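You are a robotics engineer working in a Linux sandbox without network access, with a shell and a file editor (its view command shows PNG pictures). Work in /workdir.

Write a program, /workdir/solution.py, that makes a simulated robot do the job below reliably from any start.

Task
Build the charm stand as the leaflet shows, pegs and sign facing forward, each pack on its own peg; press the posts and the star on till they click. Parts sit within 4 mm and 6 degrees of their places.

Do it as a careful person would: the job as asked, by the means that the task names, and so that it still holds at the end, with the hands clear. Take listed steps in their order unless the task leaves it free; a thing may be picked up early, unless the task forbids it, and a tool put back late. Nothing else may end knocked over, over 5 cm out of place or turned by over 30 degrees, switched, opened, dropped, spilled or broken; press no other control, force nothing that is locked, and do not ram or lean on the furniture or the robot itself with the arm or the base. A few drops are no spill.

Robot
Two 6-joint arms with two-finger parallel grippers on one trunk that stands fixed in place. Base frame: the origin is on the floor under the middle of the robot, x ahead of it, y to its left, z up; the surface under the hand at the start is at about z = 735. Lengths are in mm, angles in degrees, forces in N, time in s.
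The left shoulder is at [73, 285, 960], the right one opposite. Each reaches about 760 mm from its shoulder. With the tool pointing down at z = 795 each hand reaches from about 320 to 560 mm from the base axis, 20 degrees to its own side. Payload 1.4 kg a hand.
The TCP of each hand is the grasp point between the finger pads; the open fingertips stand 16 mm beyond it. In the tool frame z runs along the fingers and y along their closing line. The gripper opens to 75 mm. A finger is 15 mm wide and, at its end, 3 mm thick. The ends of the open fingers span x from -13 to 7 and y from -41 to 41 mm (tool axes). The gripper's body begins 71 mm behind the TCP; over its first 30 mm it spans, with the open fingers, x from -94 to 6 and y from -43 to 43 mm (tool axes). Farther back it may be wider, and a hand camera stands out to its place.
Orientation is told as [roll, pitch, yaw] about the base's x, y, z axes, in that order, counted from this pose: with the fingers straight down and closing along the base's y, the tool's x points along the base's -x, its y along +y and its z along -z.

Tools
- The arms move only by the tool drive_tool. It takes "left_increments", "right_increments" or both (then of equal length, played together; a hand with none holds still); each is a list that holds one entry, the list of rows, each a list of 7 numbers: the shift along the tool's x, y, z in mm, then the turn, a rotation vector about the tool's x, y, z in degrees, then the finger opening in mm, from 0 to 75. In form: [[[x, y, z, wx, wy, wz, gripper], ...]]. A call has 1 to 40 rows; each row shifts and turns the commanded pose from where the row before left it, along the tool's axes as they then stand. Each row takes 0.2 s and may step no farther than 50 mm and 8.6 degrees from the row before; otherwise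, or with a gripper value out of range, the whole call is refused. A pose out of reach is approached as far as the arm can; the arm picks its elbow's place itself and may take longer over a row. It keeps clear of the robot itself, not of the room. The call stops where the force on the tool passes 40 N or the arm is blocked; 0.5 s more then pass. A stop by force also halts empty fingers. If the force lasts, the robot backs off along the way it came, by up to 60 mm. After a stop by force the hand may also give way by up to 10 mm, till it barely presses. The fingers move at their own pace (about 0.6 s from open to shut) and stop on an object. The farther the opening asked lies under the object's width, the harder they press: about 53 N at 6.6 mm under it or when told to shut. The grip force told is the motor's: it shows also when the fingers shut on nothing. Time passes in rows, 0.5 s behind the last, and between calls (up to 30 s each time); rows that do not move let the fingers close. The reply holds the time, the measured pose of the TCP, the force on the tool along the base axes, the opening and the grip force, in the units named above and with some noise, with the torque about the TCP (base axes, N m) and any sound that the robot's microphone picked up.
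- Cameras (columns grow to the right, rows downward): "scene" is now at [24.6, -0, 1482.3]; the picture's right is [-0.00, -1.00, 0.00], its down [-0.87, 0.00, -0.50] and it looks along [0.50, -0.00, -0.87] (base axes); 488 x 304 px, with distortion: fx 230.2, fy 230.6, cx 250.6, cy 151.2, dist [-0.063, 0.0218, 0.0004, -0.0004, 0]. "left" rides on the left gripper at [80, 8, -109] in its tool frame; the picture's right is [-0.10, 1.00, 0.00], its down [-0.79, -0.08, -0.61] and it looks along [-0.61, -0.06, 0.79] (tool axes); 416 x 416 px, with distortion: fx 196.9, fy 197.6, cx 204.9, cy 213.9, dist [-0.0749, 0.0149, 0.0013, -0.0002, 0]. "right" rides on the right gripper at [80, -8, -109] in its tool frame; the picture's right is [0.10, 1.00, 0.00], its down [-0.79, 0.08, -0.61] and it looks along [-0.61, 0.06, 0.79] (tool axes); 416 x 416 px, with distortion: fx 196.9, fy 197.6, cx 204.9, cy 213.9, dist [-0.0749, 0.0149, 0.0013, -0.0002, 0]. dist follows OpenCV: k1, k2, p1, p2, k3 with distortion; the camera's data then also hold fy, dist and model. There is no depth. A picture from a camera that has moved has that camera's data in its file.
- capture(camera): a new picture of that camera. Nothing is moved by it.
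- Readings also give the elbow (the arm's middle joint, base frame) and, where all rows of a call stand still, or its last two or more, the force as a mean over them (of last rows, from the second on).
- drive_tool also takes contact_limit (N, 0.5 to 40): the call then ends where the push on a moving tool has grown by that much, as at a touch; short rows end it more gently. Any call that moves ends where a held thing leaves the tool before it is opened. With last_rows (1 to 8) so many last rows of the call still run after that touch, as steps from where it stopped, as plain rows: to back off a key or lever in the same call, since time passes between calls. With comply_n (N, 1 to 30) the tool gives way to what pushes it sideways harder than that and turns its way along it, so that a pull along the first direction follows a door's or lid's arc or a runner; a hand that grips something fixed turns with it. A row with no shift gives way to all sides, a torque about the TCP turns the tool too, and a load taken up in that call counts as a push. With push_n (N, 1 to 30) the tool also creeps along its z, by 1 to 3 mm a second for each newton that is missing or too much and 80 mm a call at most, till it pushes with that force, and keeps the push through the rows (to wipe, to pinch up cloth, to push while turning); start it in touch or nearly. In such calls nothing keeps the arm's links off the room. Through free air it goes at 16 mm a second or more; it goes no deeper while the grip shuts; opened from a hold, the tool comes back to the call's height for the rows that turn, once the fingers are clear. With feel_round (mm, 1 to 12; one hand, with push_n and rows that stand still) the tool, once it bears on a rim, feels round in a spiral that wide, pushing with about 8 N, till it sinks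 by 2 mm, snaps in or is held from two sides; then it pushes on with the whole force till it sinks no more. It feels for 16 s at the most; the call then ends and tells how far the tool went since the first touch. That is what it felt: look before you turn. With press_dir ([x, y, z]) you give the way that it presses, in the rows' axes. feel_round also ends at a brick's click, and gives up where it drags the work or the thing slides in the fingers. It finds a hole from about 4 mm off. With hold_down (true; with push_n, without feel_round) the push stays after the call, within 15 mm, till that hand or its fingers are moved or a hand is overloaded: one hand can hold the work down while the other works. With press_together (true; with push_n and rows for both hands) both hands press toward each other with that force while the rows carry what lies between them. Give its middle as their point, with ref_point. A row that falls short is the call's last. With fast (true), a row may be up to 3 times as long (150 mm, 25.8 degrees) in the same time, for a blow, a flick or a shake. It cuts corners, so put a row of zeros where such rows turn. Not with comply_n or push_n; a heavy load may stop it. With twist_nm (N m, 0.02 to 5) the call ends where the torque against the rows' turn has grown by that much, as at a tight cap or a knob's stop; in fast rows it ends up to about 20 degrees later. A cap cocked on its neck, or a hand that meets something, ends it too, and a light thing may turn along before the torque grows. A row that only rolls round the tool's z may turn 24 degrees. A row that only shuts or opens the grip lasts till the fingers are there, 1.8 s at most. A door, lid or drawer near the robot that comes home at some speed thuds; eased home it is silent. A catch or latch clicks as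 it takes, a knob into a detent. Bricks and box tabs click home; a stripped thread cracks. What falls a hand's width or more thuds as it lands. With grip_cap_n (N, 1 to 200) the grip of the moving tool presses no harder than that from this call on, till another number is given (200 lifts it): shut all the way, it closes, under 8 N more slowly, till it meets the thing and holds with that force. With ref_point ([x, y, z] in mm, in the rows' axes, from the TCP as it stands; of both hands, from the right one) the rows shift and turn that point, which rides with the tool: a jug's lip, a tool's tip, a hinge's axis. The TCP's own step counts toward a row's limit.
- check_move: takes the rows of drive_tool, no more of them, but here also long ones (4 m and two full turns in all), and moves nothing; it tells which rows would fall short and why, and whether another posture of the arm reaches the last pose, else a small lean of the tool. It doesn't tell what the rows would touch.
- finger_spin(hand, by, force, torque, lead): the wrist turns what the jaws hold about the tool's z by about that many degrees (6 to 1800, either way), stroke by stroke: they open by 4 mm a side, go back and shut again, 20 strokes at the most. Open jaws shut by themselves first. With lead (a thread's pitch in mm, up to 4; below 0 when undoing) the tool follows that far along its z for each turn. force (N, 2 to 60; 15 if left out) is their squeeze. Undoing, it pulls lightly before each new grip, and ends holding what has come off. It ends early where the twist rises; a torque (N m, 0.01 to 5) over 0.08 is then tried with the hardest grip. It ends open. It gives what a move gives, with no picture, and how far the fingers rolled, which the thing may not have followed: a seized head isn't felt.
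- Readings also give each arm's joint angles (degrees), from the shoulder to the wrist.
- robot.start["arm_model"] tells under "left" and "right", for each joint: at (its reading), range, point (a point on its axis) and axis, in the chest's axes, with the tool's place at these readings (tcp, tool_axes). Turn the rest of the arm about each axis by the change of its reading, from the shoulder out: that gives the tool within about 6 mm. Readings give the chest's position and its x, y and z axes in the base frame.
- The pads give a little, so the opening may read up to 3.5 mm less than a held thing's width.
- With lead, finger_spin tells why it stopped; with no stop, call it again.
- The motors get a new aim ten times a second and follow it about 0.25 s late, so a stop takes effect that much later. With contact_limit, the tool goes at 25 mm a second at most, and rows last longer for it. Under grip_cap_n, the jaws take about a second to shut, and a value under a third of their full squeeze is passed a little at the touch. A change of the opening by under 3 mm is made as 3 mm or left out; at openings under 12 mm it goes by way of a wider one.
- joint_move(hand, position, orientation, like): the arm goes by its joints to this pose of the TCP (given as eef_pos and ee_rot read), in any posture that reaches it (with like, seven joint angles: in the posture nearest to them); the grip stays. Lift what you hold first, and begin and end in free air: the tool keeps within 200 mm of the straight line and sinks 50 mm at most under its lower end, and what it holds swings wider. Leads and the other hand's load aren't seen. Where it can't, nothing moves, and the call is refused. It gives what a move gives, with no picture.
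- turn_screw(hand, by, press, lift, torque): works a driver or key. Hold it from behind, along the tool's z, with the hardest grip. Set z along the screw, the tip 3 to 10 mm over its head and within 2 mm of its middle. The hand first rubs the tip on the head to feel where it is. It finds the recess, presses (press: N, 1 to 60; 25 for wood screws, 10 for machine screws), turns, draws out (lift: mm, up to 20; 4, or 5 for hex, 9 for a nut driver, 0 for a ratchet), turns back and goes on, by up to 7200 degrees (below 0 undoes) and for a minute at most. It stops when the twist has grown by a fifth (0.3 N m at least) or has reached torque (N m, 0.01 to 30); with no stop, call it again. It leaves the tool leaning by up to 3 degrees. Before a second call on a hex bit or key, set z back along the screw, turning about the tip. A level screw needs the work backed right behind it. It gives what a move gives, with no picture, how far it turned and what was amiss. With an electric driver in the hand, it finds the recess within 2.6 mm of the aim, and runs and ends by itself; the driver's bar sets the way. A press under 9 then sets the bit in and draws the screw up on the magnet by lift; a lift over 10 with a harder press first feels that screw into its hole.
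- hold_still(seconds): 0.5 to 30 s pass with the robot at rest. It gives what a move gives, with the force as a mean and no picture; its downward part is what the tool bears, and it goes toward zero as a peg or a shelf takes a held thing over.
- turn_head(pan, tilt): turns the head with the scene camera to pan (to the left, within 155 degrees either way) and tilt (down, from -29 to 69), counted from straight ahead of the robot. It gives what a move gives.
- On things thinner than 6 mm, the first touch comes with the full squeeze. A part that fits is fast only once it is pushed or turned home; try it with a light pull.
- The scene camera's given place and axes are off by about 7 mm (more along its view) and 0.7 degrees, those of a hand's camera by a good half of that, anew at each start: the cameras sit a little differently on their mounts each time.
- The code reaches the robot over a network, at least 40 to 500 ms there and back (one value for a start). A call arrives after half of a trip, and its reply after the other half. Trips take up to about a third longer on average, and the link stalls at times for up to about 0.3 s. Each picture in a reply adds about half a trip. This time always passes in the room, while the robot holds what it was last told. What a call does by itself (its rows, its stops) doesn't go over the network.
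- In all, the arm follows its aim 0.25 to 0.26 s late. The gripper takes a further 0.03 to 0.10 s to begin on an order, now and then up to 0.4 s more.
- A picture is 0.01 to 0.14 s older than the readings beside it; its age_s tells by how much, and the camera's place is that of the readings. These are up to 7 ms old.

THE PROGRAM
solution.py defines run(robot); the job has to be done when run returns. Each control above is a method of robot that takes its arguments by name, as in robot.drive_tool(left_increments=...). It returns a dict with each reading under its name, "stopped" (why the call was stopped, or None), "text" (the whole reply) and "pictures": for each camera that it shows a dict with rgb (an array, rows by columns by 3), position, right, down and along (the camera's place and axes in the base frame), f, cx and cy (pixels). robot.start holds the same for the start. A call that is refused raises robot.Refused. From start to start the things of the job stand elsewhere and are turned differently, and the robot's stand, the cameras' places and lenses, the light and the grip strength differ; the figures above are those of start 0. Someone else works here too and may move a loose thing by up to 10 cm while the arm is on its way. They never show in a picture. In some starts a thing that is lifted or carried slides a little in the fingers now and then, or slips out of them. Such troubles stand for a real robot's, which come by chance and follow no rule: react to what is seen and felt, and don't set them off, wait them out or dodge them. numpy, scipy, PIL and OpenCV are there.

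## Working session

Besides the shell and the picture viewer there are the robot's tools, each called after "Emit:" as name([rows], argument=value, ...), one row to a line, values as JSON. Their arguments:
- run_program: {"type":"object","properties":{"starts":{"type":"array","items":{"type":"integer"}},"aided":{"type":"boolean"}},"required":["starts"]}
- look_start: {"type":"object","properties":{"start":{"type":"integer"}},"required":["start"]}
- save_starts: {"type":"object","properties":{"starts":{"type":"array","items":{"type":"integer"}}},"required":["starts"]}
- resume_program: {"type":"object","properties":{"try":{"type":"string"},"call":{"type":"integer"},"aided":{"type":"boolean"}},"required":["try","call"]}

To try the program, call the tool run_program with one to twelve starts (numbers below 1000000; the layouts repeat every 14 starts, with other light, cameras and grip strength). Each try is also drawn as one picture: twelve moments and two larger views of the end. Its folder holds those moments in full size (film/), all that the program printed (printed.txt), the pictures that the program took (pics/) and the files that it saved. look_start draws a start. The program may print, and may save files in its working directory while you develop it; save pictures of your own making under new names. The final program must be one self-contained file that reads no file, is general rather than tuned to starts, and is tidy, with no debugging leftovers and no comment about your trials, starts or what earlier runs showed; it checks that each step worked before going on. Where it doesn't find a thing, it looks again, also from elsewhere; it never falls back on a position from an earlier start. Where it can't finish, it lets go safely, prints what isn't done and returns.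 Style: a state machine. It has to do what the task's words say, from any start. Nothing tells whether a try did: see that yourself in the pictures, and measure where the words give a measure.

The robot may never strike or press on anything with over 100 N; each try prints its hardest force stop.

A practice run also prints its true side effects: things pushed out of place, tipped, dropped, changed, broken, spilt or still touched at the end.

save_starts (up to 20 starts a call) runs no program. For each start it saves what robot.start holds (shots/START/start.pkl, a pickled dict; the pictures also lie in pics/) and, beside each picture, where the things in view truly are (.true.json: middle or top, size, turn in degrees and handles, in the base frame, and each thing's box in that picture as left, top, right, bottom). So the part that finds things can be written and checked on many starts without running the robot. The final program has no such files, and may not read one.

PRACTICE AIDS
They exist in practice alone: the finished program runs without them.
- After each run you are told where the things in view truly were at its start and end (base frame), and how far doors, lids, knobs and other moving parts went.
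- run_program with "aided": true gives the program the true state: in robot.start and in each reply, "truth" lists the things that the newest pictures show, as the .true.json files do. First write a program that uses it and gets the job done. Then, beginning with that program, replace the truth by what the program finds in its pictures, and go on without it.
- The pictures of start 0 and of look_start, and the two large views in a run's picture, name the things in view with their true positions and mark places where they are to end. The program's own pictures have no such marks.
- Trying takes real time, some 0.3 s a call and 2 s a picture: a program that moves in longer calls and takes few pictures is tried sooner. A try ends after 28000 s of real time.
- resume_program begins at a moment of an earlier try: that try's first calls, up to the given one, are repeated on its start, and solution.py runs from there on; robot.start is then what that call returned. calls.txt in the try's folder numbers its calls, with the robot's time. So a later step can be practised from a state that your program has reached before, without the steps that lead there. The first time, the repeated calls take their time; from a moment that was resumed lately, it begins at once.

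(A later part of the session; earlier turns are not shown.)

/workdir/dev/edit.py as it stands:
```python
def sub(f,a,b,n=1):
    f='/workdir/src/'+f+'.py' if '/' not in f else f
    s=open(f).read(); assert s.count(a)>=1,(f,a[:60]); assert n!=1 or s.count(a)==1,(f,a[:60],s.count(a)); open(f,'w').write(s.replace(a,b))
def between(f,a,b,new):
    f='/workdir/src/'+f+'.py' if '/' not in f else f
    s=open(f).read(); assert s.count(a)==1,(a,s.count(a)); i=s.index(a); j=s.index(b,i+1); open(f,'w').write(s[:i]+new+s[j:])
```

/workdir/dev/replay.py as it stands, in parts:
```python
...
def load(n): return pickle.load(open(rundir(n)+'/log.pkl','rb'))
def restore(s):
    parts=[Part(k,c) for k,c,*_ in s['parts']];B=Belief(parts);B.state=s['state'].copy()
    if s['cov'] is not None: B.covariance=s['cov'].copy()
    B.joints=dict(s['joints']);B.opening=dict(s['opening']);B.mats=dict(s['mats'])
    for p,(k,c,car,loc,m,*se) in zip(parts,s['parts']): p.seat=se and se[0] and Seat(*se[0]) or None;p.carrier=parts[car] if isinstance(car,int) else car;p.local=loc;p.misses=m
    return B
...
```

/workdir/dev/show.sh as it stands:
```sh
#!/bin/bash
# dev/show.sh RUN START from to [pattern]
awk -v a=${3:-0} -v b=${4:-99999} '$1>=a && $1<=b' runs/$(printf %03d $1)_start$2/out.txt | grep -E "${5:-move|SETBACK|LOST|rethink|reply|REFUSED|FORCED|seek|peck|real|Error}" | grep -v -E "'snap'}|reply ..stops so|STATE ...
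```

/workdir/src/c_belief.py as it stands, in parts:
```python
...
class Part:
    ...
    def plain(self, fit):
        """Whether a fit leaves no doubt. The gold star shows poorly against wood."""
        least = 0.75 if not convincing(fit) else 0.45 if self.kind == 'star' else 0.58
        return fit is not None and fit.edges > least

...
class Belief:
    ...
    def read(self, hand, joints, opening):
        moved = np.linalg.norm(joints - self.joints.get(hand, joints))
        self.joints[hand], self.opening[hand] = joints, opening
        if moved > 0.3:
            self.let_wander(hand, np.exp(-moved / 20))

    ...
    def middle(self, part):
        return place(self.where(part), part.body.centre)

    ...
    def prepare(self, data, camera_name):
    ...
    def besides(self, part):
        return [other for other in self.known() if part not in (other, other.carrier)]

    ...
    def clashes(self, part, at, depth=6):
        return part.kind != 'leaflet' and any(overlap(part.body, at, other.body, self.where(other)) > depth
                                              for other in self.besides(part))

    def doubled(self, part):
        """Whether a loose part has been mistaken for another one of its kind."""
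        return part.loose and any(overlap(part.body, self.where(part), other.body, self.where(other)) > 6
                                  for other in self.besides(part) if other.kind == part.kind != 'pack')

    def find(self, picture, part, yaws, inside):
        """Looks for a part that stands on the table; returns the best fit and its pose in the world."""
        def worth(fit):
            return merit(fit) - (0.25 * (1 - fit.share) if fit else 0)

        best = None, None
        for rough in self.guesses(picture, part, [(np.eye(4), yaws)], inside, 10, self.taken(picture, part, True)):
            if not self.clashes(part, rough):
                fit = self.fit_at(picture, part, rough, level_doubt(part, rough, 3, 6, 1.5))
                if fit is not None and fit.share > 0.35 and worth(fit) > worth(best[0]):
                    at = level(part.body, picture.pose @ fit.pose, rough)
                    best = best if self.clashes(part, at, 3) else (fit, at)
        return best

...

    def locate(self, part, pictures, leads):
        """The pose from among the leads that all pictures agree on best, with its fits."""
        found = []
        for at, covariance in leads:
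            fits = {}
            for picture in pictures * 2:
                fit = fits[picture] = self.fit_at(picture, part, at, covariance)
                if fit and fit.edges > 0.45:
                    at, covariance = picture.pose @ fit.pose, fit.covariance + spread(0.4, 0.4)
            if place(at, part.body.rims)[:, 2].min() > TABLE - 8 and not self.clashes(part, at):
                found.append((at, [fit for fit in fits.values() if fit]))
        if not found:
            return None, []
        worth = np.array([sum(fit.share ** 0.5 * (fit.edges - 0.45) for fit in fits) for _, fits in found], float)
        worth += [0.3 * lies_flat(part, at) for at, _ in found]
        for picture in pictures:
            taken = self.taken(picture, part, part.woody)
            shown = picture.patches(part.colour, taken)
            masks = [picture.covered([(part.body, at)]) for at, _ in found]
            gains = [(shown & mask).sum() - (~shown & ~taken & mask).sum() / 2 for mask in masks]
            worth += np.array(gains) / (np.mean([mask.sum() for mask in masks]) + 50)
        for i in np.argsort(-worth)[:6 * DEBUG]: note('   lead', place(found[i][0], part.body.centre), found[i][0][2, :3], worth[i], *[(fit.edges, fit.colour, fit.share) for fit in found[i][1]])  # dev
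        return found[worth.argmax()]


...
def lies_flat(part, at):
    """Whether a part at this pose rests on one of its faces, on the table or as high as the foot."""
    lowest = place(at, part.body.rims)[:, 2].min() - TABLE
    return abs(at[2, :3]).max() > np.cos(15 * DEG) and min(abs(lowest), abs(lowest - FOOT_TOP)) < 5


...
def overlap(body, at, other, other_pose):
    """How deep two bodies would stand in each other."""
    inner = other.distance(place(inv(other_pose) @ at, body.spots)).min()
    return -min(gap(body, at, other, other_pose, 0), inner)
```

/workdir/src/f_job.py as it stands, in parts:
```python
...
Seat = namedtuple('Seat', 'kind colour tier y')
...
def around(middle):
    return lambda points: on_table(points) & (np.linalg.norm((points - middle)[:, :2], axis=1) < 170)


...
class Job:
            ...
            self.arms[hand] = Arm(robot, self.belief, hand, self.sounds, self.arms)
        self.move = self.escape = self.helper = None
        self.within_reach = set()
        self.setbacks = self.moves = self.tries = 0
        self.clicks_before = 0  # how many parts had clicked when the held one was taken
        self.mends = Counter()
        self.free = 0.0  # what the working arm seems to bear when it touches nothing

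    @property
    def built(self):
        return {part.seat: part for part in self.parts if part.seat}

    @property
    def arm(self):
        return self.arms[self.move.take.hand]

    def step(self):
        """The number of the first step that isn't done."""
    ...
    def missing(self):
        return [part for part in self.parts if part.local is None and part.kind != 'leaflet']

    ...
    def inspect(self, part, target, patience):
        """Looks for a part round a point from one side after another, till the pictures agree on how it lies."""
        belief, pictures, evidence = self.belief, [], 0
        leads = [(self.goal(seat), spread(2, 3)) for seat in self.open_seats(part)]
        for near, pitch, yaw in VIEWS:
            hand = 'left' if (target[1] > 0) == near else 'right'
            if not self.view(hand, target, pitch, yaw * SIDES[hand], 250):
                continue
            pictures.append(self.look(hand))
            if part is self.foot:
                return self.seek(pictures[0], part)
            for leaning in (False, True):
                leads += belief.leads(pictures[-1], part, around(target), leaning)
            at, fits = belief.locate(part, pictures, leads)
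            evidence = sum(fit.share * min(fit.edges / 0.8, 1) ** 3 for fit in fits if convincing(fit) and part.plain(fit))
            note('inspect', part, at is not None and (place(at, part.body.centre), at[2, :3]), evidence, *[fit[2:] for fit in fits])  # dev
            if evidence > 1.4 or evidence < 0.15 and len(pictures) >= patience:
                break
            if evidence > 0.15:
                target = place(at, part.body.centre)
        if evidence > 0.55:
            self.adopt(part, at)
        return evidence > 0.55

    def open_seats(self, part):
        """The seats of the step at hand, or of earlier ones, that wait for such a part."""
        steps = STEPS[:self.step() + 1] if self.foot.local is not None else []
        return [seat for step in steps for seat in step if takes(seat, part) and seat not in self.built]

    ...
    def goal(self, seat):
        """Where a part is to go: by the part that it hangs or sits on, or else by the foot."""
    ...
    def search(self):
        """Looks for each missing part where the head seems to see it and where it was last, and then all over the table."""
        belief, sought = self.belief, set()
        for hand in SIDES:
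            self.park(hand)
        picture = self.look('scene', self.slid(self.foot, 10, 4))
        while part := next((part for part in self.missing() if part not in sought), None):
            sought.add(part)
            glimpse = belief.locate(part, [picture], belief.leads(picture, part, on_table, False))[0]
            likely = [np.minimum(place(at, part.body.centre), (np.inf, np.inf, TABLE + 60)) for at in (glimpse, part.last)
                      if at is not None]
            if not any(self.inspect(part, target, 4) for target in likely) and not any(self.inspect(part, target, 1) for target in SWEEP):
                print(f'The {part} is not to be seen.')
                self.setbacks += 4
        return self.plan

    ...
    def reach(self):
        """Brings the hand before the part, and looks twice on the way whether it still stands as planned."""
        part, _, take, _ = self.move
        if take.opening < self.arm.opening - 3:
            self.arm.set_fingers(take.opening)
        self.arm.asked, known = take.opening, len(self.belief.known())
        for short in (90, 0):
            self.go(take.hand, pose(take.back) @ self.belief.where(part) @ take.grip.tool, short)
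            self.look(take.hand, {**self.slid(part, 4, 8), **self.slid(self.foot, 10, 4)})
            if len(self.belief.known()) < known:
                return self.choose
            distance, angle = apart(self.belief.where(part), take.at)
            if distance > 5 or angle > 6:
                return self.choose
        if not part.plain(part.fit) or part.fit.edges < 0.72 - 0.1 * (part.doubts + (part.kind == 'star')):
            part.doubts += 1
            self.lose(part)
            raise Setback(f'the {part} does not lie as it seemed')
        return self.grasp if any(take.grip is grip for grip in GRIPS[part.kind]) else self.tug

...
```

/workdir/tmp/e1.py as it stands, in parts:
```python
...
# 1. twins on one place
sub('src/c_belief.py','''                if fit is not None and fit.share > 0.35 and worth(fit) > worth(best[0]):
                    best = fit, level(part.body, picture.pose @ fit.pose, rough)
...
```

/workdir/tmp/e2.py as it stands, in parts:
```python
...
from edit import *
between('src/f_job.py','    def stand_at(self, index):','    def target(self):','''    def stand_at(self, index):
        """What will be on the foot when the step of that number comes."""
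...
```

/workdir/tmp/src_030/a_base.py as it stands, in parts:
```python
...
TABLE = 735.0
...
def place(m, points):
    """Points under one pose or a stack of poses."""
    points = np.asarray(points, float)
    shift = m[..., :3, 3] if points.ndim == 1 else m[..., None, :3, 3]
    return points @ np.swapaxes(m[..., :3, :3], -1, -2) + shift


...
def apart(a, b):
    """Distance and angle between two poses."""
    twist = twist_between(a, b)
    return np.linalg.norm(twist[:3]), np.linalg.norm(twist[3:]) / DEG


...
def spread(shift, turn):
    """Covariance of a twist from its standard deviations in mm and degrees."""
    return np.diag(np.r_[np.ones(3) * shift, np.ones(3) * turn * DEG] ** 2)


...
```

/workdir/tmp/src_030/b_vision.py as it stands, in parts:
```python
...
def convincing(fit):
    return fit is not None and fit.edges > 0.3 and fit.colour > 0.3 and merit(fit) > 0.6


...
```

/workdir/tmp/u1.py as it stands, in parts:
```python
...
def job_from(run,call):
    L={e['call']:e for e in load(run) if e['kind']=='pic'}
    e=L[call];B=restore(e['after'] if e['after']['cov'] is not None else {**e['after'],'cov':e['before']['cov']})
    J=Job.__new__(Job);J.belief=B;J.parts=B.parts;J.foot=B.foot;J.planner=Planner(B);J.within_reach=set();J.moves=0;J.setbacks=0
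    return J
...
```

Emit:
run_program(starts=[70,74,77,83,73,81], aided=true)

```text
start 70: the program crashed; ended at 1555 s after 530 calls; force stops 0; side effects: none; picture: runs/031_start70/film.png
truly, at the start (base frame, mm): peg rail middle [325.0, 214.0, 742.0], turned -68.0 degrees; red bear pack middle [459.0, -271.0, 768.0], turned -91.0 degrees; yellow bear pack middle [305.0, -247.0, 768.0], turned -98.0 degrees; blue bear pack middle [512.0, -401.0, 768.0], turned -89.0 degrees; peg rail middle [497.0, 219.0, 742.0], turned -83.0 degrees; pink heart pack middle [346.0, -306.0, 768.0], turned -122.0 degrees; purple heart pack middle [409.0, -320.0, 768.0], turned -82.0 degrees; green heart pack middle [283.0, -402.0, 768.0], turned -86.0 degrees; header sign middle [626.0, 154.0, 757.0], turned -98.0 degrees; square post middle [616.0, -239.0, 782.0], turned -112.0 degrees; square post middle [550.0, -289.0, 782.0], turned -54.0 degrees; square post middle [683.0, -296.0, 782.0], turned -125.0 degrees; square post middle [593.0, -505.0, 782.0], turned -97.0 degrees; star topper middle [552.0, -218.0, 754.0], turned -63.0 degrees; stand foot middle [433.0, -100.0, 751.0], turned -90.0 degrees
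truly, at the end (base frame, mm): peg rail middle [429.0, 152.0, 826.0], turned 113.0 degrees; red bear pack middle [393.0, 208.0, 802.0], turned -67.0 degrees; yellow bear pack middle [421.0, 148.0, 802.0], turned -67.0 degrees; blue bear pack middle [445.0, 87.0, 802.0], turned -67.0 degrees; peg rail middle [490.0, 319.0, 742.0], turned -106.0 degrees; pink heart pack middle [346.0, -306.0, 768.0], turned -122.0 degrees; purple heart pack middle [409.0, -320.0, 768.0], turned -82.0 degrees; green heart pack middle [283.0, -402.0, 768.0], turned -86.0 degrees; header sign middle [626.0, 154.0, 757.0], turned -98.0 degrees; square post middle [492.0, 58.0, 880.0], turned -66.0 degrees; square post middle [405.0, 264.0, 800.0], turned 113.0 degrees; square post middle [405.0, 264.0, 881.0], turned 24.0 degrees; square post middle [492.0, 58.0, 800.0], turned 23.0 degrees; star topper middle [552.0, -218.0, 754.0], turned -63.0 degrees; leaflet middle [801.0, -30.0, 868.0], turned -92.0 degrees; stand foot middle [428.0, 152.0, 751.0], turned -67.0 degrees
Setback: the left arm was stopped: stopped in row 6 (left hand): the held thing left the tool; the commanded pose is now the measured one.
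Traceback (most recent call last):
  File "solution.py", line 2587, in run
    Job(robot).run()
    ~~~~~~~~~~~~~~^^
  File "solution.py", line 2575, in run
    state = state()
  File "solution.py", line 2200, in search
    if not any(self.inspect(part, target, 4) for target in likely) and not any(self.inspect(part, target, 1) for target in SWEEP):
           ~~~^^^^^^^^^^^^^^^^^^^^^^^^^^^^^^^^^^^^^^^^^^^^^^^^^^^^
  File "solution.py", line 2200, in <genexpr>
    if not any(self.inspect(part, target, 4) for target in likely) and not any(self.inspect(part, target, 1) for target in SWEEP):
               ~~~~~~~~~~~~^^^^^^^^^^^^^^^^^
  File "solution.py", line 1901, in inspect
    if not self.view(hand, target, pitch, yaw * SIDES[hand], 250):
           ~~~~~~~~~^^^^^^^^^^^^^^^^^^^^^^^^^^^^^^^^^^^^^^^^^^^^^
  File "solution.py", line 2011, in view
    self.go(hand, tool)
    ~~~~~~~^^^^^^^^^^^^
  File "solution.py", line 1985, in go
    arm.follow(path)
    ~~~~~~~~~~^^^^^^
  File "solution.py", line 1237, in follow
    self.drive(forward(self.hand, np.array([np.interp(marks, way, column) for column in fine.T]).T).tool, still)
    ~~~~~~~~~~^^^^^^^^^^^^^^^^^^^^^^^^^^^^^^^^^^^^^^^^^^^^^^^^^^^^^^^^^^^^^^^^^^^^^^^^^^^^^^^^^^^^^^^^^^^^^^^^^^
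  File "solution.py", line 1218, in drive
    reply = self.robot.drive_tool(**{f'{self.hand}_increments': [list(some)]}, **options)
  File "solution.py", line 2605, in g
    if _N['calls'] > 1250 or _time.process_time() - _N['c0'] > 900: raise RuntimeError('too long')
                                                                    ^^^^^^^^^^^^^^^^^^^^^^^^^^^^^^
RuntimeError: too long

start 74: the program crashed; ended at 1628 s after 494 calls; force stops 0; side effects: none; picture: runs/031_start74/film.png
truly, at the start (base frame, mm): peg rail middle [397.0, 342.0, 742.0], turned -96.0 degrees; red bear pack middle [582.0, -201.0, 768.0], turned -92.0 degrees; yellow bear pack middle [474.0, -176.0, 768.0], turned -93.0 degrees; peg rail middle [506.0, 328.0, 742.0], turned -96.0 degrees; pink heart pack middle [282.0, -240.0, 768.0], turned -105.0 degrees; purple heart pack middle [384.0, -199.0, 768.0], turned -71.0 degrees; green heart pack middle [335.0, -311.0, 768.0], turned -52.0 degrees; header sign middle [595.0, 239.0, 757.0], turned -93.0 degrees; square post middle [607.0, -154.0, 782.0], turned -90.0 degrees; square post middle [540.0, -191.0, 782.0], turned -84.0 degrees; square post middle [438.0, -298.0, 782.0], turned -125.0 degrees; square post middle [564.0, -288.0, 782.0], turned -98.0 degrees; star topper middle [580.0, -4.0, 754.0], turned -115.0 degrees; stand foot middle [433.0, 0.0, 751.0], turned -90.0 degrees
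truly, at the end (base frame, mm): peg rail middle [397.0, 342.0, 742.0], turned -96.0 degrees; red bear pack middle [434.0, -196.0, 801.0], turned -119.0 degrees; yellow bear pack middle [401.0, -253.0, 801.0], turned -119.0 degrees; blue bear pack middle [369.0, -310.0, 801.0], turned -119.0 degrees; peg rail middle [410.0, -258.0, 825.0], turned -120.0 degrees; pink heart pack middle [282.0, -240.0, 768.0], turned -105.0 degrees; purple heart pack middle [324.0, -420.0, 768.0], turned -23.0 degrees; green heart pack middle [310.0, -300.0, 768.0], turned -97.0 degrees; header sign middle [595.0, 239.0, 757.0], turned -93.0 degrees; square post middle [373.0, -366.0, 881.0], turned -30.0 degrees; square post middle [449.0, -219.0, 844.0], turned -30.0 degrees; square post middle [484.0, -171.0, 800.0], turned -30.0 degrees; square post middle [373.0, -366.0, 800.0], turned -30.0 degrees; star topper middle [561.0, -53.0, 754.0], turned -91.0 degrees; stand foot middle [410.0, -258.0, 751.0], turned -120.0 degrees; paint middle [268.0, -799.0, 762.0], turned -90.0 degrees
Traceback (most recent call last):
  File "solution.py", line 2587, in run
    Job(robot).run()
    ~~~~~~~~~~~~~~^^
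  File "solution.py", line 2575, in run
    state = state()
  File "solution.py", line 2200, in search
    if not any(self.inspect(part, target, 4) for target in likely) and not any(self.inspect(part, target, 1) for target in SWEEP):
           ~~~^^^^^^^^^^^^^^^^^^^^^^^^^^^^^^^^^^^^^^^^^^^^^^^^^^^^
  File "solution.py", line 2200, in <genexpr>
    if not any(self.inspect(part, target, 4) for target in likely) and not any(self.inspect(part, target, 1) for target in SWEEP):
               ~~~~~~~~~~~~^^^^^^^^^^^^^^^^^
  File "solution.py", line 1901, in inspect
    if not self.view(hand, target, pitch, yaw * SIDES[hand], 250):
           ~~~~~~~~~^^^^^^^^^^^^^^^^^^^^^^^^^^^^^^^^^^^^^^^^^^^^^
  File "solution.py", line 2011, in view
    self.go(hand, tool)
    ~~~~~~~^^^^^^^^^^^^
  File "solution.py", line 1976, in go
    self.park(other_hand(hand))
    ~~~~~~~~~^^^^^^^^^^^^^^^^^^
  File "solution.py", line 1996, in park
    arm.follow(path)
    ~~~~~~~~~~^^^^^^
  File "solution.py", line 1237, in follow
    self.drive(forward(self.hand, np.array([np.interp(marks, way, column) for column in fine.T]).T).tool, still)
    ~~~~~~~~~~^^^^^^^^^^^^^^^^^^^^^^^^^^^^^^^^^^^^^^^^^^^^^^^^^^^^^^^^^^^^^^^^^^^^^^^^^^^^^^^^^^^^^^^^^^^^^^^^^^
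  File "solution.py", line 1218, in drive
    reply = self.robot.drive_tool(**{f'{self.hand}_increments': [list(some)]}, **options)
  File "solution.py", line 2605, in g
    if _N['calls'] > 1250 or _time.process_time() - _N['c0'] > 900: raise RuntimeError('too long')
                                                                    ^^^^^^^^^^^^^^^^^^^^^^^^^^^^^^
RuntimeError: too long

start 77: the program crashed; ended at 1858 s after 666 calls; force stops 0; side effects: none; picture: runs/031_start77/film.png
truly, at the start (base frame, mm): peg rail middle [418.0, 388.0, 742.0], turned -119.0 degrees; red bear pack middle [553.0, -122.0, 768.0], turned -94.0 degrees; yellow bear pack middle [490.0, -139.0, 768.0], turned -106.0 degrees; blue bear pack middle [492.0, -317.0, 768.0], turned -86.0 degrees; peg rail middle [556.0, 366.0, 742.0], turned -90.0 degrees; pink heart pack middle [401.0, -237.0, 768.0], turned -50.0 degrees; purple heart pack middle [508.0, -212.0, 768.0], turned -85.0 degrees; green heart pack middle [563.0, -203.0, 768.0], turned -61.0 degrees; header sign middle [673.0, 298.0, 757.0], turned -114.0 degrees; square post middle [624.0, -106.0, 782.0], turned -80.0 degrees; square post middle [562.0, -63.0, 782.0], turned -96.0 degrees; square post middle [621.0, -278.0, 782.0], turned -97.0 degrees; square post middle [547.0, -374.0, 782.0], turned -101.0 degrees; star topper middle [608.0, 64.0, 754.0], turned -65.0 degrees; stand foot middle [483.0, 50.0, 751.0], turned -90.0 degrees
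truly, at the end (base frame, mm): peg rail middle [392.0, 417.0, 742.0], turned -135.0 degrees; red bear pack middle [324.0, 180.0, 768.0], turned -51.0 degrees; yellow bear pack middle [501.0, 104.0, 812.0], turned -29.0 degrees; blue bear pack middle [559.0, 73.0, 805.0], turned -29.0 degrees; peg rail middle [506.0, 111.0, 837.0], turned -27.0 degrees; pink heart pack middle [401.0, -237.0, 768.0], turned -50.0 degrees; purple heart pack middle [508.0, -212.0, 768.0], turned -85.0 degrees; green heart pack middle [563.0, -203.0, 768.0], turned -61.0 degrees; header sign middle [690.0, 336.0, 757.0], turned -117.0 degrees; square post middle [617.0, 71.0, 882.0], turned 62.0 degrees; square post middle [413.0, 191.0, 800.0], turned -116.0 degrees; square post middle [493.0, 131.0, 860.0], turned 98.0 degrees; square post middle [614.0, 83.0, 802.0], turned 63.0 degrees; star topper middle [328.0, 42.0, 754.0], turned -129.0 degrees; stand foot middle [503.0, 120.0, 751.0], turned -27.0 degrees; paint middle [318.0, -749.0, 762.0], turned -90.0 degrees
Setback: the stand is not where it was.
Setback: the stand is not where it was.
Setback: the stand is not where it was.
Setback: the right arm does not get to its place.
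Traceback (most recent call last):
  File "solution.py", line 2587, in run
    Job(robot).run()
    ~~~~~~~~~~~~~~^^
  File "solution.py", line 2575, in run
    state = state()
  File "solution.py", line 2200, in search
    if not any(self.inspect(part, target, 4) for target in likely) and not any(self.inspect(part, target, 1) for target in SWEEP):
           ~~~^^^^^^^^^^^^^^^^^^^^^^^^^^^^^^^^^^^^^^^^^^^^^^^^^^^^
  File "solution.py", line 2200, in <genexpr>
    if not any(self.inspect(part, target, 4) for target in likely) and not any(self.inspect(part, target, 1) for target in SWEEP):
               ~~~~~~~~~~~~^^^^^^^^^^^^^^^^^
  File "solution.py", line 1901, in inspect
    if not self.view(hand, target, pitch, yaw * SIDES[hand], 250):
           ~~~~~~~~~^^^^^^^^^^^^^^^^^^^^^^^^^^^^^^^^^^^^^^^^^^^^^
  File "solution.py", line 2011, in view
    self.go(hand, tool)
    ~~~~~~~^^^^^^^^^^^^
  File "solution.py", line 1976, in go
    self.park(other_hand(hand))
    ~~~~~~~~~^^^^^^^^^^^^^^^^^^
  File "solution.py", line 1996, in park
    arm.follow(path)
    ~~~~~~~~~~^^^^^^
  File "solution.py", line 1237, in follow
    self.drive(forward(self.hand, np.array([np.interp(marks, way, column) for column in fine.T]).T).tool, still)
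    ~~~~~~~~~~^^^^^^^^^^^^^^^^^^^^^^^^^^^^^^^^^^^^^^^^^^^^^^^^^^^^^^^^^^^^^^^^^^^^^^^^^^^^^^^^^^^^^^^^^^^^^^^^^^
  File "solution.py", line 1218, in drive
    reply = self.robot.drive_tool(**{f'{self.hand}_increments': [list(some)]}, **options)
  File "solution.py", line 2605, in g
    if _N['calls'] > 1250 or _time.process_time() - _N['c0'] > 900: raise RuntimeError('too long')
                                                                    ^^^^^^^^^^^^^^^^^^^^^^^^^^^^^^
RuntimeError: too long

start 83: the program crashed; ended at 1939 s after 698 calls; force stops 0; side effects: none; picture: runs/031_start83/film.png
truly, at the start (base frame, mm): peg rail middle [347.0, 201.0, 742.0], turned -91.0 degrees; red bear pack middle [556.0, -168.0, 768.0], turned -100.0 degrees; yellow bear pack middle [381.0, -221.0, 768.0], turned -61.0 degrees; blue bear pack middle [404.0, -355.0, 768.0], turned -65.0 degrees; peg rail middle [495.0, 312.0, 742.0], turned -91.0 degrees; pink heart pack middle [450.0, -284.0, 768.0], turned -55.0 degrees; purple heart pack middle [453.0, -175.0, 768.0], turned -86.0 degrees; green heart pack middle [351.0, -349.0, 768.0], turned -57.0 degrees; header sign middle [657.0, 323.0, 757.0], turned -79.0 degrees; square post middle [666.0, -168.0, 782.0], turned -76.0 degrees; square post middle [489.0, -225.0, 782.0], turned -97.0 degrees; square post middle [698.0, -265.0, 782.0], turned -54.0 degrees; square post middle [567.0, -271.0, 782.0], turned -113.0 degrees; star topper middle [679.0, -78.0, 754.0], turned -76.0 degrees; paint middle [318.0, -799.0, 762.0], turned -90.0 degrees; stand foot middle [483.0, 0.0, 751.0], turned -90.0 degrees
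truly, at the end (base frame, mm): peg rail middle [504.0, -69.0, 826.0], turned -100.0 degrees; red bear pack middle [505.0, -2.0, 802.0], turned -100.0 degrees; yellow bear pack middle [492.0, -67.0, 802.0], turned -100.0 degrees; blue bear pack middle [480.0, -132.0, 802.0], turned -100.0 degrees; peg rail middle [389.0, 240.0, 742.0], turned -131.0 degrees; pink heart pack middle [450.0, -284.0, 768.0], turned -55.0 degrees; purple heart pack middle [335.0, -228.0, 768.0], turned -150.0 degrees; green heart pack middle [351.0, -349.0, 768.0], turned -57.0 degrees; header sign middle [657.0, 323.0, 757.0], turned -79.0 degrees; square post middle [543.0, 38.0, 800.0], turned -10.0 degrees; square post middle [505.0, -183.0, 800.0], turned -10.0 degrees; square post middle [489.0, -246.0, 752.0], turned -100.0 degrees; square post middle [543.0, 38.0, 880.0], turned -100.0 degrees; star topper middle [337.0, -5.0, 754.0], turned -131.0 degrees; paint middle [318.0, -799.0, 762.0], turned -90.0 degrees
Setback: the right arm does not get to its place.
Setback: the fingers missed the star.
Setback: the right arm was stopped: stopped in row 6 (right hand): the held thing left the tool; the commanded pose is now the measured one.
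Traceback (most recent call last):
  File "solution.py", line 2587, in run
    Job(robot).run()
    ~~~~~~~~~~~~~~^^
  File "solution.py", line 2575, in run
    state = state()
  File "solution.py", line 2200, in search
    if not any(self.inspect(part, target, 4) for target in likely) and not any(self.inspect(part, target, 1) for target in SWEEP):
           ~~~^^^^^^^^^^^^^^^^^^^^^^^^^^^^^^^^^^^^^^^^^^^^^^^^^^^^
  File "solution.py", line 2200, in <genexpr>
    if not any(self.inspect(part, target, 4) for target in likely) and not any(self.inspect(part, target, 1) for target in SWEEP):
               ~~~~~~~~~~~~^^^^^^^^^^^^^^^^^
  File "solution.py", line 1901, in inspect
    if not self.view(hand, target, pitch, yaw * SIDES[hand], 250):
           ~~~~~~~~~^^^^^^^^^^^^^^^^^^^^^^^^^^^^^^^^^^^^^^^^^^^^^
  File "solution.py", line 2011, in view
    self.go(hand, tool)
    ~~~~~~~^^^^^^^^^^^^
  File "solution.py", line 1985, in go
    arm.follow(path)
    ~~~~~~~~~~^^^^^^
  File "solution.py", line 1237, in follow
    self.drive(forward(self.hand, np.array([np.interp(marks, way, column) for column in fine.T]).T).tool, still)
    ~~~~~~~~~~^^^^^^^^^^^^^^^^^^^^^^^^^^^^^^^^^^^^^^^^^^^^^^^^^^^^^^^^^^^^^^^^^^^^^^^^^^^^^^^^^^^^^^^^^^^^^^^^^^
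  File "solution.py", line 1218, in drive
    reply = self.robot.drive_tool(**{f'{self.hand}_increments': [list(some)]}, **options)
  File "solution.py", line 2605, in g
    if _N['calls'] > 1250 or _time.process_time() - _N['c0'] > 900: raise RuntimeError('too long')
                                                                    ^^^^^^^^^^^^^^^^^^^^^^^^^^^^^^
RuntimeError: too long

start 73: the program crashed; ended at 1516 s after 519 calls; force stops 0; side effects: none; picture: runs/031_start73/film.png
truly, at the start (base frame, mm): peg rail middle [300.0, 262.0, 742.0], turned -103.0 degrees; red bear pack middle [605.0, -186.0, 768.0], turned -84.0 degrees; yellow bear pack middle [308.0, -210.0, 768.0], turned -82.0 degrees; blue bear pack middle [535.0, -348.0, 768.0], turned -79.0 degrees; peg rail middle [449.0, 282.0, 742.0], turned -98.0 degrees; pink heart pack middle [337.0, -289.0, 768.0], turned -118.0 degrees; purple heart pack middle [446.0, -304.0, 768.0], turned -89.0 degrees; green heart pack middle [396.0, -332.0, 768.0], turned -86.0 degrees; header sign middle [605.0, 211.0, 757.0], turned -84.0 degrees; square post middle [534.0, -196.0, 782.0], turned -93.0 degrees; square post middle [576.0, -274.0, 782.0], turned -101.0 degrees; square post middle [578.0, -330.0, 782.0], turned -108.0 degrees; square post middle [572.0, -404.0, 782.0], turned -92.0 degrees; star topper middle [595.0, -5.0, 754.0], turned -66.0 degrees; stand foot middle [433.0, 0.0, 751.0], turned -90.0 degrees
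truly, at the end (base frame, mm): peg rail middle [472.0, -76.0, 826.0], turned -108.0 degrees; red bear pack middle [481.0, -28.0, 832.0], turned 21.0 degrees; yellow bear pack middle [462.0, -73.0, 802.0], turned -103.0 degrees; blue bear pack middle [442.0, -136.0, 802.0], turned -108.0 degrees; peg rail middle [449.0, 282.0, 742.0], turned -98.0 degrees; pink heart pack middle [337.0, -289.0, 768.0], turned -118.0 degrees; purple heart pack middle [446.0, -304.0, 768.0], turned -89.0 degrees; green heart pack middle [396.0, -332.0, 768.0], turned -86.0 degrees; header sign middle [605.0, 211.0, 757.0], turned -84.0 degrees; square post middle [528.0, 24.0, 800.0], turned -18.0 degrees; square post middle [528.0, 24.0, 880.0], turned -18.0 degrees; square post middle [457.0, -189.0, 881.0], turned -18.0 degrees; square post middle [457.0, -189.0, 800.0], turned -18.0 degrees; star topper middle [651.0, -45.0, 754.0], turned -93.0 degrees; stand foot middle [472.0, -76.0, 751.0], turned -108.0 degrees; leaflet middle [775.0, -27.0, 868.0], turned -80.0 degrees
Setback: the right arm does not get to its place.
The post is not to be seen.
Traceback (most recent call last):
  File "solution.py", line 2587, in run
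    Job(robot).run()
    ~~~~~~~~~~~~~~^^
  File "solution.py", line 2575, in run
    state = state()
  File "solution.py", line 2200, in search
    if not any(self.inspect(part, target, 4) for target in likely) and not any(self.inspect(part, target, 1) for target in SWEEP):
           ~~~^^^^^^^^^^^^^^^^^^^^^^^^^^^^^^^^^^^^^^^^^^^^^^^^^^^^
  File "solution.py", line 2200, in <genexpr>
    if not any(self.inspect(part, target, 4) for target in likely) and not any(self.inspect(part, target, 1) for target in SWEEP):
               ~~~~~~~~~~~~^^^^^^^^^^^^^^^^^
  File "solution.py", line 1901, in inspect
    if not self.view(hand, target, pitch, yaw * SIDES[hand], 250):
           ~~~~~~~~~^^^^^^^^^^^^^^^^^^^^^^^^^^^^^^^^^^^^^^^^^^^^^
  File "solution.py", line 2011, in view
    self.go(hand, tool)
    ~~~~~~~^^^^^^^^^^^^
  File "solution.py", line 1985, in go
    arm.follow(path)
    ~~~~~~~~~~^^^^^^
  File "solution.py", line 1237, in follow
    self.drive(forward(self.hand, np.array([np.interp(marks, way, column) for column in fine.T]).T).tool, still)
    ~~~~~~~~~~^^^^^^^^^^^^^^^^^^^^^^^^^^^^^^^^^^^^^^^^^^^^^^^^^^^^^^^^^^^^^^^^^^^^^^^^^^^^^^^^^^^^^^^^^^^^^^^^^^
  File "solution.py", line 1218, in drive
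    reply = self.robot.drive_tool(**{f'{self.hand}_increments': [list(some)]}, **options)
  File "solution.py", line 2605, in g
    if _N['calls'] > 1250 or _time.process_time() - _N['c0'] > 900: raise RuntimeError('too long')
                                                                    ^^^^^^^^^^^^^^^^^^^^^^^^^^^^^^
RuntimeError: too long

start 81: the program crashed; ended at 1679 s after 452 calls; force stops 0; side effects: none; picture: runs/031_start81/film.png
truly, at the start (base frame, mm): peg rail middle [292.0, 172.0, 742.0], turned -121.0 degrees; red bear pack middle [558.0, -319.0, 768.0], turned -71.0 degrees; yellow bear pack middle [327.0, -241.0, 768.0], turned -64.0 degrees; blue bear pack middle [445.0, -502.0, 768.0], turned -128.0 degrees; peg rail middle [483.0, 249.0, 742.0], turned -104.0 degrees; pink heart pack middle [271.0, -263.0, 768.0], turned -76.0 degrees; purple heart pack middle [597.0, -293.0, 768.0], turned -90.0 degrees; green heart pack middle [274.0, -360.0, 768.0], turned -63.0 degrees; header sign middle [578.0, 135.0, 757.0], turned -88.0 degrees; square post middle [520.0, -181.0, 782.0], turned -67.0 degrees; square post middle [574.0, -375.0, 782.0], turned -124.0 degrees; square post middle [536.0, -435.0, 782.0], turned -95.0 degrees; square post middle [569.0, -532.0, 782.0], turned -55.0 degrees; star topper middle [527.0, -119.0, 754.0], turned -105.0 degrees; stand foot middle [433.0, -100.0, 751.0], turned -90.0 degrees
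truly, at the end (base frame, mm): peg rail middle [448.0, -134.0, 825.0], turned -97.0 degrees; red bear pack middle [447.0, -67.0, 801.0], turned -98.0 degrees; yellow bear pack middle [438.0, -133.0, 801.0], turned -98.0 degrees; blue bear pack middle [430.0, -198.0, 801.0], turned -98.0 degrees; peg rail middle [483.0, 249.0, 742.0], turned -104.0 degrees; pink heart pack middle [271.0, -263.0, 768.0], turned -76.0 degrees; purple heart pack middle [597.0, -293.0, 768.0], turned -90.0 degrees; green heart pack middle [274.0, -360.0, 768.0], turned -63.0 degrees; header sign middle [578.0, 135.0, 757.0], turned -88.0 degrees; square post middle [454.0, -248.0, 800.0], turned -98.0 degrees; square post middle [483.0, -26.0, 881.0], turned 172.0 degrees; square post middle [483.0, -26.0, 800.0], turned 82.0 degrees; square post middle [454.0, -248.0, 881.0], turned 82.0 degrees; star topper middle [462.0, -309.0, 754.0], turned -130.0 degrees; stand foot middle [447.0, -134.0, 751.0], turned -97.0 degrees
Traceback (most recent call last):
  File "solution.py", line 2587, in run
    Job(robot).run()
    ~~~~~~~~~~~~~~^^
  File "solution.py", line 2575, in run
    state = state()
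  File "solution.py", line 2200, in search
    if not any(self.inspect(part, target, 4) for target in likely) and not any(self.inspect(part, target, 1) for target in SWEEP):
                                                                           ~~~^^^^^^^^^^^^^^^^^^^^^^^^^^^^^^^^^^^^^^^^^^^^^^^^^^^
  File "solution.py", line 2200, in <genexpr>
    if not any(self.inspect(part, target, 4) for target in likely) and not any(self.inspect(part, target, 1) for target in SWEEP):
                                                                               ~~~~~~~~~~~~^^^^^^^^^^^^^^^^^
  File "solution.py", line 1901, in inspect
    if not self.view(hand, target, pitch, yaw * SIDES[hand], 250):
           ~~~~~~~~~^^^^^^^^^^^^^^^^^^^^^^^^^^^^^^^^^^^^^^^^^^^^^
  File "solution.py", line 2011, in view
    self.go(hand, tool)
    ~~~~~~~^^^^^^^^^^^^
  File "solution.py", line 1985, in go
    arm.follow(path)
    ~~~~~~~~~~^^^^^^
  File "solution.py", line 1237, in follow
    self.drive(forward(self.hand, np.array([np.interp(marks, way, column) for column in fine.T]).T).tool, still)
    ~~~~~~~~~~^^^^^^^^^^^^^^^^^^^^^^^^^^^^^^^^^^^^^^^^^^^^^^^^^^^^^^^^^^^^^^^^^^^^^^^^^^^^^^^^^^^^^^^^^^^^^^^^^^
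  File "solution.py", line 1218, in drive
    reply = self.robot.drive_tool(**{f'{self.hand}_increments': [list(some)]}, **options)
  File "solution.py", line 2605, in g
    if _N['calls'] > 1250 or _time.process_time() - _N['c0'] > 900: raise RuntimeError('too long')
                                                                    ^^^^^^^^^^^^^^^^^^^^^^^^^^^^^^
RuntimeError: too long
```

```bash
cd /workdir; W=170 dev/show.sh 31 70 0 2000 "move|SETBACK|LOST|inspect|seek post|sits" | awk '$1>60' | sed -n '8,40p'
```

```text
177 move rail rail0@0 <L w4.6 at[343 295 781] p-44 y-60 c4.0> <L w4.6 at[423 -88 841] p44 y0 c5.4>
213 sits rail 1.01 [-0.2 0.4 0.7] [-0.1 -2.2 -0.1]
213 sits rail 1.01 [-0.2 0.4 0.7] [-0.1 -2.2 -0.1]
214 move blue pack pack0@-66 <R w40 at[512 -389 758] p44 y1 c0.3> <R w40 at[421 -153 793] p45 y0 c0.3>
256 sits blue pack 1.73 [-1.5 0.2 -0.5] [-0.3 -0.1 0.1]
256 sits blue pack 1.73 [-1.5 0.2 -0.5] [-0.3 -0.1 0.1]
257 move red pack None <R w18 at[464 -264 769] p22 y89 c1.1> <R w18 at[507 -319 769] p22 y50 c1.1>
279 move red pack pack0@66 <R w40 at[508 -311 759] p37 y-40 c0.1> <R w40 at[421 -23 794] p37 y0 c0.9>
308 sits red pack 2.07 [0.4 -0.3 -1.4] [-0.1 -2 0 ]
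308 sits red pack 2.07 [0.4 -0.3 -1.4] [-0.1 -2 0 ]
309 move yellow pack None <R w40 at[305 -238 781] p15 y4 c1.4> <R w40 at[282 -220 781] p14 y-60 c1.4>
312 move yellow pack None <R w40 at[304 -236 781] p15 y-7 c1.4> <R w40 at[282 -220 781] p14 y-60 c1.4>
331 move yellow pack pack0@0 <R w40 at[282 -220 759] p37 y-59 c0.1> <R w40 at[421 -87 793] p37 y0 c2.1>
354 sits yellow pack 1.33 [0.2 -0.9 -1 ] [-0.5 -1 0.4]
354 sits yellow pack 1.33 [0.2 -0.9 -1 ] [-0.5 -1 0.4]
355 move post post1@112 <R w22 at[683 -280 778] p44 y-30 c1.6> <R w22 at[456 20 877] p45 y90 c1.9>
403 seek post (0.51 1.00 0.84) [437.7 191.1 735 ]/8
403 LOST post
408 inspect post ([598 -73.9 747.5] [-1 0 0]) 0.39 (0.59 0.99 1.00)
411 inspect post ([684.2 -148.8 799.7] [0.4 0.9 -0.3]) 1.04 (0.66 0.79 0.71) (0.69 0.81 1.00)
414 inspect post ([730 -163.8 766.2] [0.9 0.3 -0.1]) 0.83 (0.58 0.79 0.89) (0.60 0.76 0.83) (0.63 0.86 1.00)
417 inspect post ([729.2 -163.6 766.4] [0.9 0.3 -0.1]) 1.73 (0.59 0.81 0.89) (0.58 0.74 0.84) (0.63 0.85 1.00) (0.66 0.83 1.00)
417 move post post1@-112 <R w22 at[618 -230 779] p44 y68 c1.6> <R w22 at[458 -205 876] p45 y90 c1.5>
475 seek post None None
475 LOST post
481 inspect post ([577.7 -92.4 783.4] [0 -0 1]) 0.35 (0.68 1.00 0.56)
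483 inspect post ([689.7 -33.4 800.7] [0.3 0.7 -0.6]) 0.98 (0.65 0.38 0.75) (0.68 0.79 0.92)
486 inspect post ([731.2 119.4 746 ] [-1 0 -0]) 0 (0.34 0.08 1.00) (0.45 0.37 0.63)
489 LOST post
489 inspect post ([474.2 -153 764.3] [-1 -0 0]) 0 (0.32 0.98 0.36) (0.54 1.00 0.65) (0.35 0.49 0.32)
491 LOST red pack
491 LOST yellow pack
491 LOST blue pack
```

```bash
cd /workdir; cat > tmp/x4.py <<'E'
import sys,glob,re;sys.path[:0]=['/workdir/dev','/workdir/tmp']
import pickle,numpy as np
names={'post':'square post','rail':'peg rail','sign':'header sign','star':'star topper'}
for d in sorted(glob.glob('runs/02[2-9]_start*')+glob.glob('runs/03*_start*')):
    try: L=open(d+'/out.txt').read().split('\n');log=pickle.load(open(d+'/log.pkl','rb'))
    except Exception as e: continue
    pics={e['call']:e for e in log if e['kind']=='pic'}
    ins=[l for l in L if ' inspect ' in l]
    for l in ins:
        m=re.match(r'(\d+) \d+ inspect (\w+(?: pack)?) \(\[([^\]]*)\] \[([^\]]*)\]\) ([\d.]+)(.*)',l)
        if not m or float(m[5])<0.55: continue
        c=int(m[1]);p=np.array(m[3].split(),float);fits=[tuple(map(float,x.split())) for x in re.findall(r'\(([^)]*)\)',m[6])]
        tr=pics[c]['truth']
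        if not tr: continue
        tr=tr['things'] if isinstance(tr,dict) else tr
        n=names.get(m[2],m[2].split()[0])
        ds=[np.linalg.norm(np.array(t['centre'])-p) for t in tr if t['name'].startswith(n)]
        dmin=min(ds,default=999)
        print('OK ' if dmin<22 else 'BAD',d[5:8],d[14:],m[2][:6],m[5],'best %.2f'%max(f[0] for f in fits if f[2]>.3) if any(f[2]>.3 for f in fits) else '-', len(fits))
E
python3 tmp/x4.py > tmp/o.txt; grep -c OK tmp/o.txt; grep -c BAD tmp/o.txt; awk '$1=="OK"{print $(NF-1),$4}' tmp/o.txt | sort | head -24 | tr '\n' ';'; echo; awk '$1=="BAD"{print $(NF-1),$4,$(NF-3),$2}' tmp/o.txt | sort -r | head -40 | tr '\n' ';'
```

```text
288
89
0.66 red;0.72 blue;0.74 blue;0.74 purple;0.75 blue;0.75 blue;0.75 post;0.75 red;0.75 star;0.76 blue;0.76 blue;0.76 blue;0.76 blue;0.76 blue;0.76 post;0.76 red;0.76 star;0.77 blue;0.77 blue;0.77 blue;0.77 pink;0.77 post;0.77 red;0.78 blue;
0.89 yellow 1.00 025;0.88 yellow 1.53 031;0.87 yellow 0.95 025;0.86 red 0.95 031;0.86 red 0.95 031;0.86 red 0.95 025;0.85 red 0.95 025;0.85 red 0.95 025;0.84 red 0.97 025;0.84 red 0.96 025;0.84 red 0.96 025;0.84 red 0.95 025;0.84 red 0.94 025;0.84 red 0.91 025;0.83 red 0.95 025;0.82 red 0.96 025;0.82 red 0.94 025;0.82 red 0.94 025;0.82 red 0.93 025;0.82 red 0.80 025;0.82 post 1.06 031;0.82 post 1.00 031;0.81 red 0.97 025;0.81 red 0.96 025;0.81 red 0.95 025;0.81 red 0.93 025;0.81 red 0.81 025;0.81 red 0.80 025;0.81 post 0.87 031;0.81 post 0.85 031;0.81 post 0.85 031;0.81 post 0.85 031;0.81 blue 0.94 030;0.80 red 0.80 025;0.80 post 0.84 031;0.79 rail 0.63 031;0.79 post 1.87 030;0.79 post 0.70 031;0.79 post 0.70 031;0.79 post 0.69 031;
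```

```bash
cd /workdir; cat > tmp/e3.py <<'E'
import sys;sys.path.insert(0,'/workdir/dev')
from edit import *
between('src/c_belief.py','    def doubled(self, part):','    def find(self','''    def doubled(self, part):
        """Whether a part on the table has been mistaken for another one there that looks the same."""
        twins = [other for other in self.besides(part) if (other.kind, other.colour, other.carrier) == (part.kind, part.colour, None)]
        return part.carrier is None and any(overlap(part.body, part.local, twin.body, twin.local) > 6 for twin in twins)

''')
sub('src/c_belief.py','''    @property
    def loose(self):''','''    def certain(self, fit):
        """Whether a near view bears out how the part lies. Each time that none did, a little less will do."""
        return self.plain(fit) and fit.edges > 0.72 - 0.1 * (self.doubts + (self.kind == 'star'))

    @property
    def loose(self):''')
sub('src/c_belief.py','''    def locate(self, part, pictures, leads):
        """The pose from among the leads that all pictures agree on best, with its fits."""
        found = []
        for at, covariance in leads:
''','''    def locate(self, part, pictures, leads, seats=()):
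        """The pose from among the leads and the part's seats that all pictures agree on best, with its fits."""
        def seated(at):
            return any(apart(at, seat)[0] < 20 and at[2, 2] > 0.97 for seat in seats)

        found = []
        for at, covariance in leads + [(seat, spread((1.5, 1.5, 4), 2)) for seat in seats]:
''')
sub('src/c_belief.py','''            if place(at, part.body.rims)[:, 2].min() > TABLE - 8 and not self.clashes(part, at):''','''            if seated(at) or place(at, part.body.rims)[:, 2].min() > TABLE - 8 and not self.clashes(part, at):''')
sub('src/c_belief.py','''        worth += [0.3 * lies_flat(part, at) for at, _ in found]''','''        worth += [0.3 * (seated(at) or lies_flat(part, at)) for at, _ in found]''')
sub('src/f_job.py','''        belief, pictures, evidence = self.belief, [], 0
        leads = [(self.goal(seat), spread(2, 3)) for seat in self.open_seats(part)]
''','''        belief, pictures, leads, evidence = self.belief, [], [], 0
''')
sub('src/f_job.py','''            at, fits = belief.locate(part, pictures, leads)
            evidence = sum(fit.share * min(fit.edges / 0.8, 1) ** 3 for fit in fits if convincing(fit) and part.plain(fit))
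''','''            at, fits = belief.locate(part, pictures, leads, [self.goal(seat) for seat in self.open_seats(part)])
            evidence = sum(fit.share * min(fit.edges / 0.8, 1) ** 3 for fit in fits if convincing(fit) and part.plain(fit))
            evidence = evidence if any(map(part.certain, fits)) else min(evidence, 0.5)
''')
sub('src/f_job.py','''        if not part.plain(part.fit) or part.fit.edges < 0.72 - 0.1 * (part.doubts + (part.kind == 'star')):
''','''        if not part.certain(part.fit):
''')
sub('src/f_job.py','''                print(f'The {part} is not to be seen.')
''','''                print(f'The {part} is not to be seen.')
                part.doubts += 1
''')
E
python3 tmp/e3.py; cat > tmp/x5.py <<'E'
import sys;sys.path[:0]=['/workdir/dev','/workdir/tmp']
from u1 import *
import t4
from f_job import *
import c_belief
np.set_printoptions(precision=1,suppress=True,linewidth=200)
run=sys.argv[1];calls=eval(sys.argv[2])
L={e['call']:e for e in load(run) if e['kind']=='pic'}
J=job_from(run,calls[-1]);B=J.belief
for p in B.parts:
    if p.seat: p.seat=Seat(*p.seat)
part=J.missing()[0];print(part,J.open_seats(part))
pics=[];leads=[]
for c in calls:
    e=L[c];Bc=restore(e['after'] if e['after']['cov'] is not None else {**e['after'],'cov':e['before']['cov']})
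    d=dict(e['data']);d['rgb']=cv2.imdecode(d['rgb'],1)
    pics.append(Bc.prepare(d,e['camera']))
    t=time.time()
    for lean in (False,True): leads+=B.leads(pics[-1],part,around(B.middle(B.foot)),lean)
    at,fits=B.locate(part,pics,leads,[J.goal(s) for s in J.open_seats(part)])
    print(c,at is not None and (place(at,part.body.centre),at[2,:3]),[np.array(f[2:])*100 for f in fits],round(time.time()-t))
E
python3 tmp/x5.py 31:70 "[408,411]"; W=170 dev/show.sh 31 81 0 2000 "LOST post|inspect" | head -4
```

```text
post [Seat(kind='post', colour='wood', tier=1, y=-112.0)]
408 (array([596.2, -74. , 748.7]), array([-1., -0.,  0.])) [array([ 56.2,  98.9, 100. ])] 13
411 (array([ 477.5, -157.2,  761.9]), array([-1. , -0.1, -0. ])) [array([ 55.7, 100. ,  23.8]), array([ 50.2, 100. ,  39.6])] 10
259 LOST post
263 inspect post ([569 -538 782.1] [-0 -0 1]) 1.00 (0.91 1.00 1.00)
265 inspect post ([568.3 -539 781.6] [0 0 1]) 2.00 (0.91 1.00 1.00) (0.84 1.00 1.00)
302 LOST post
```

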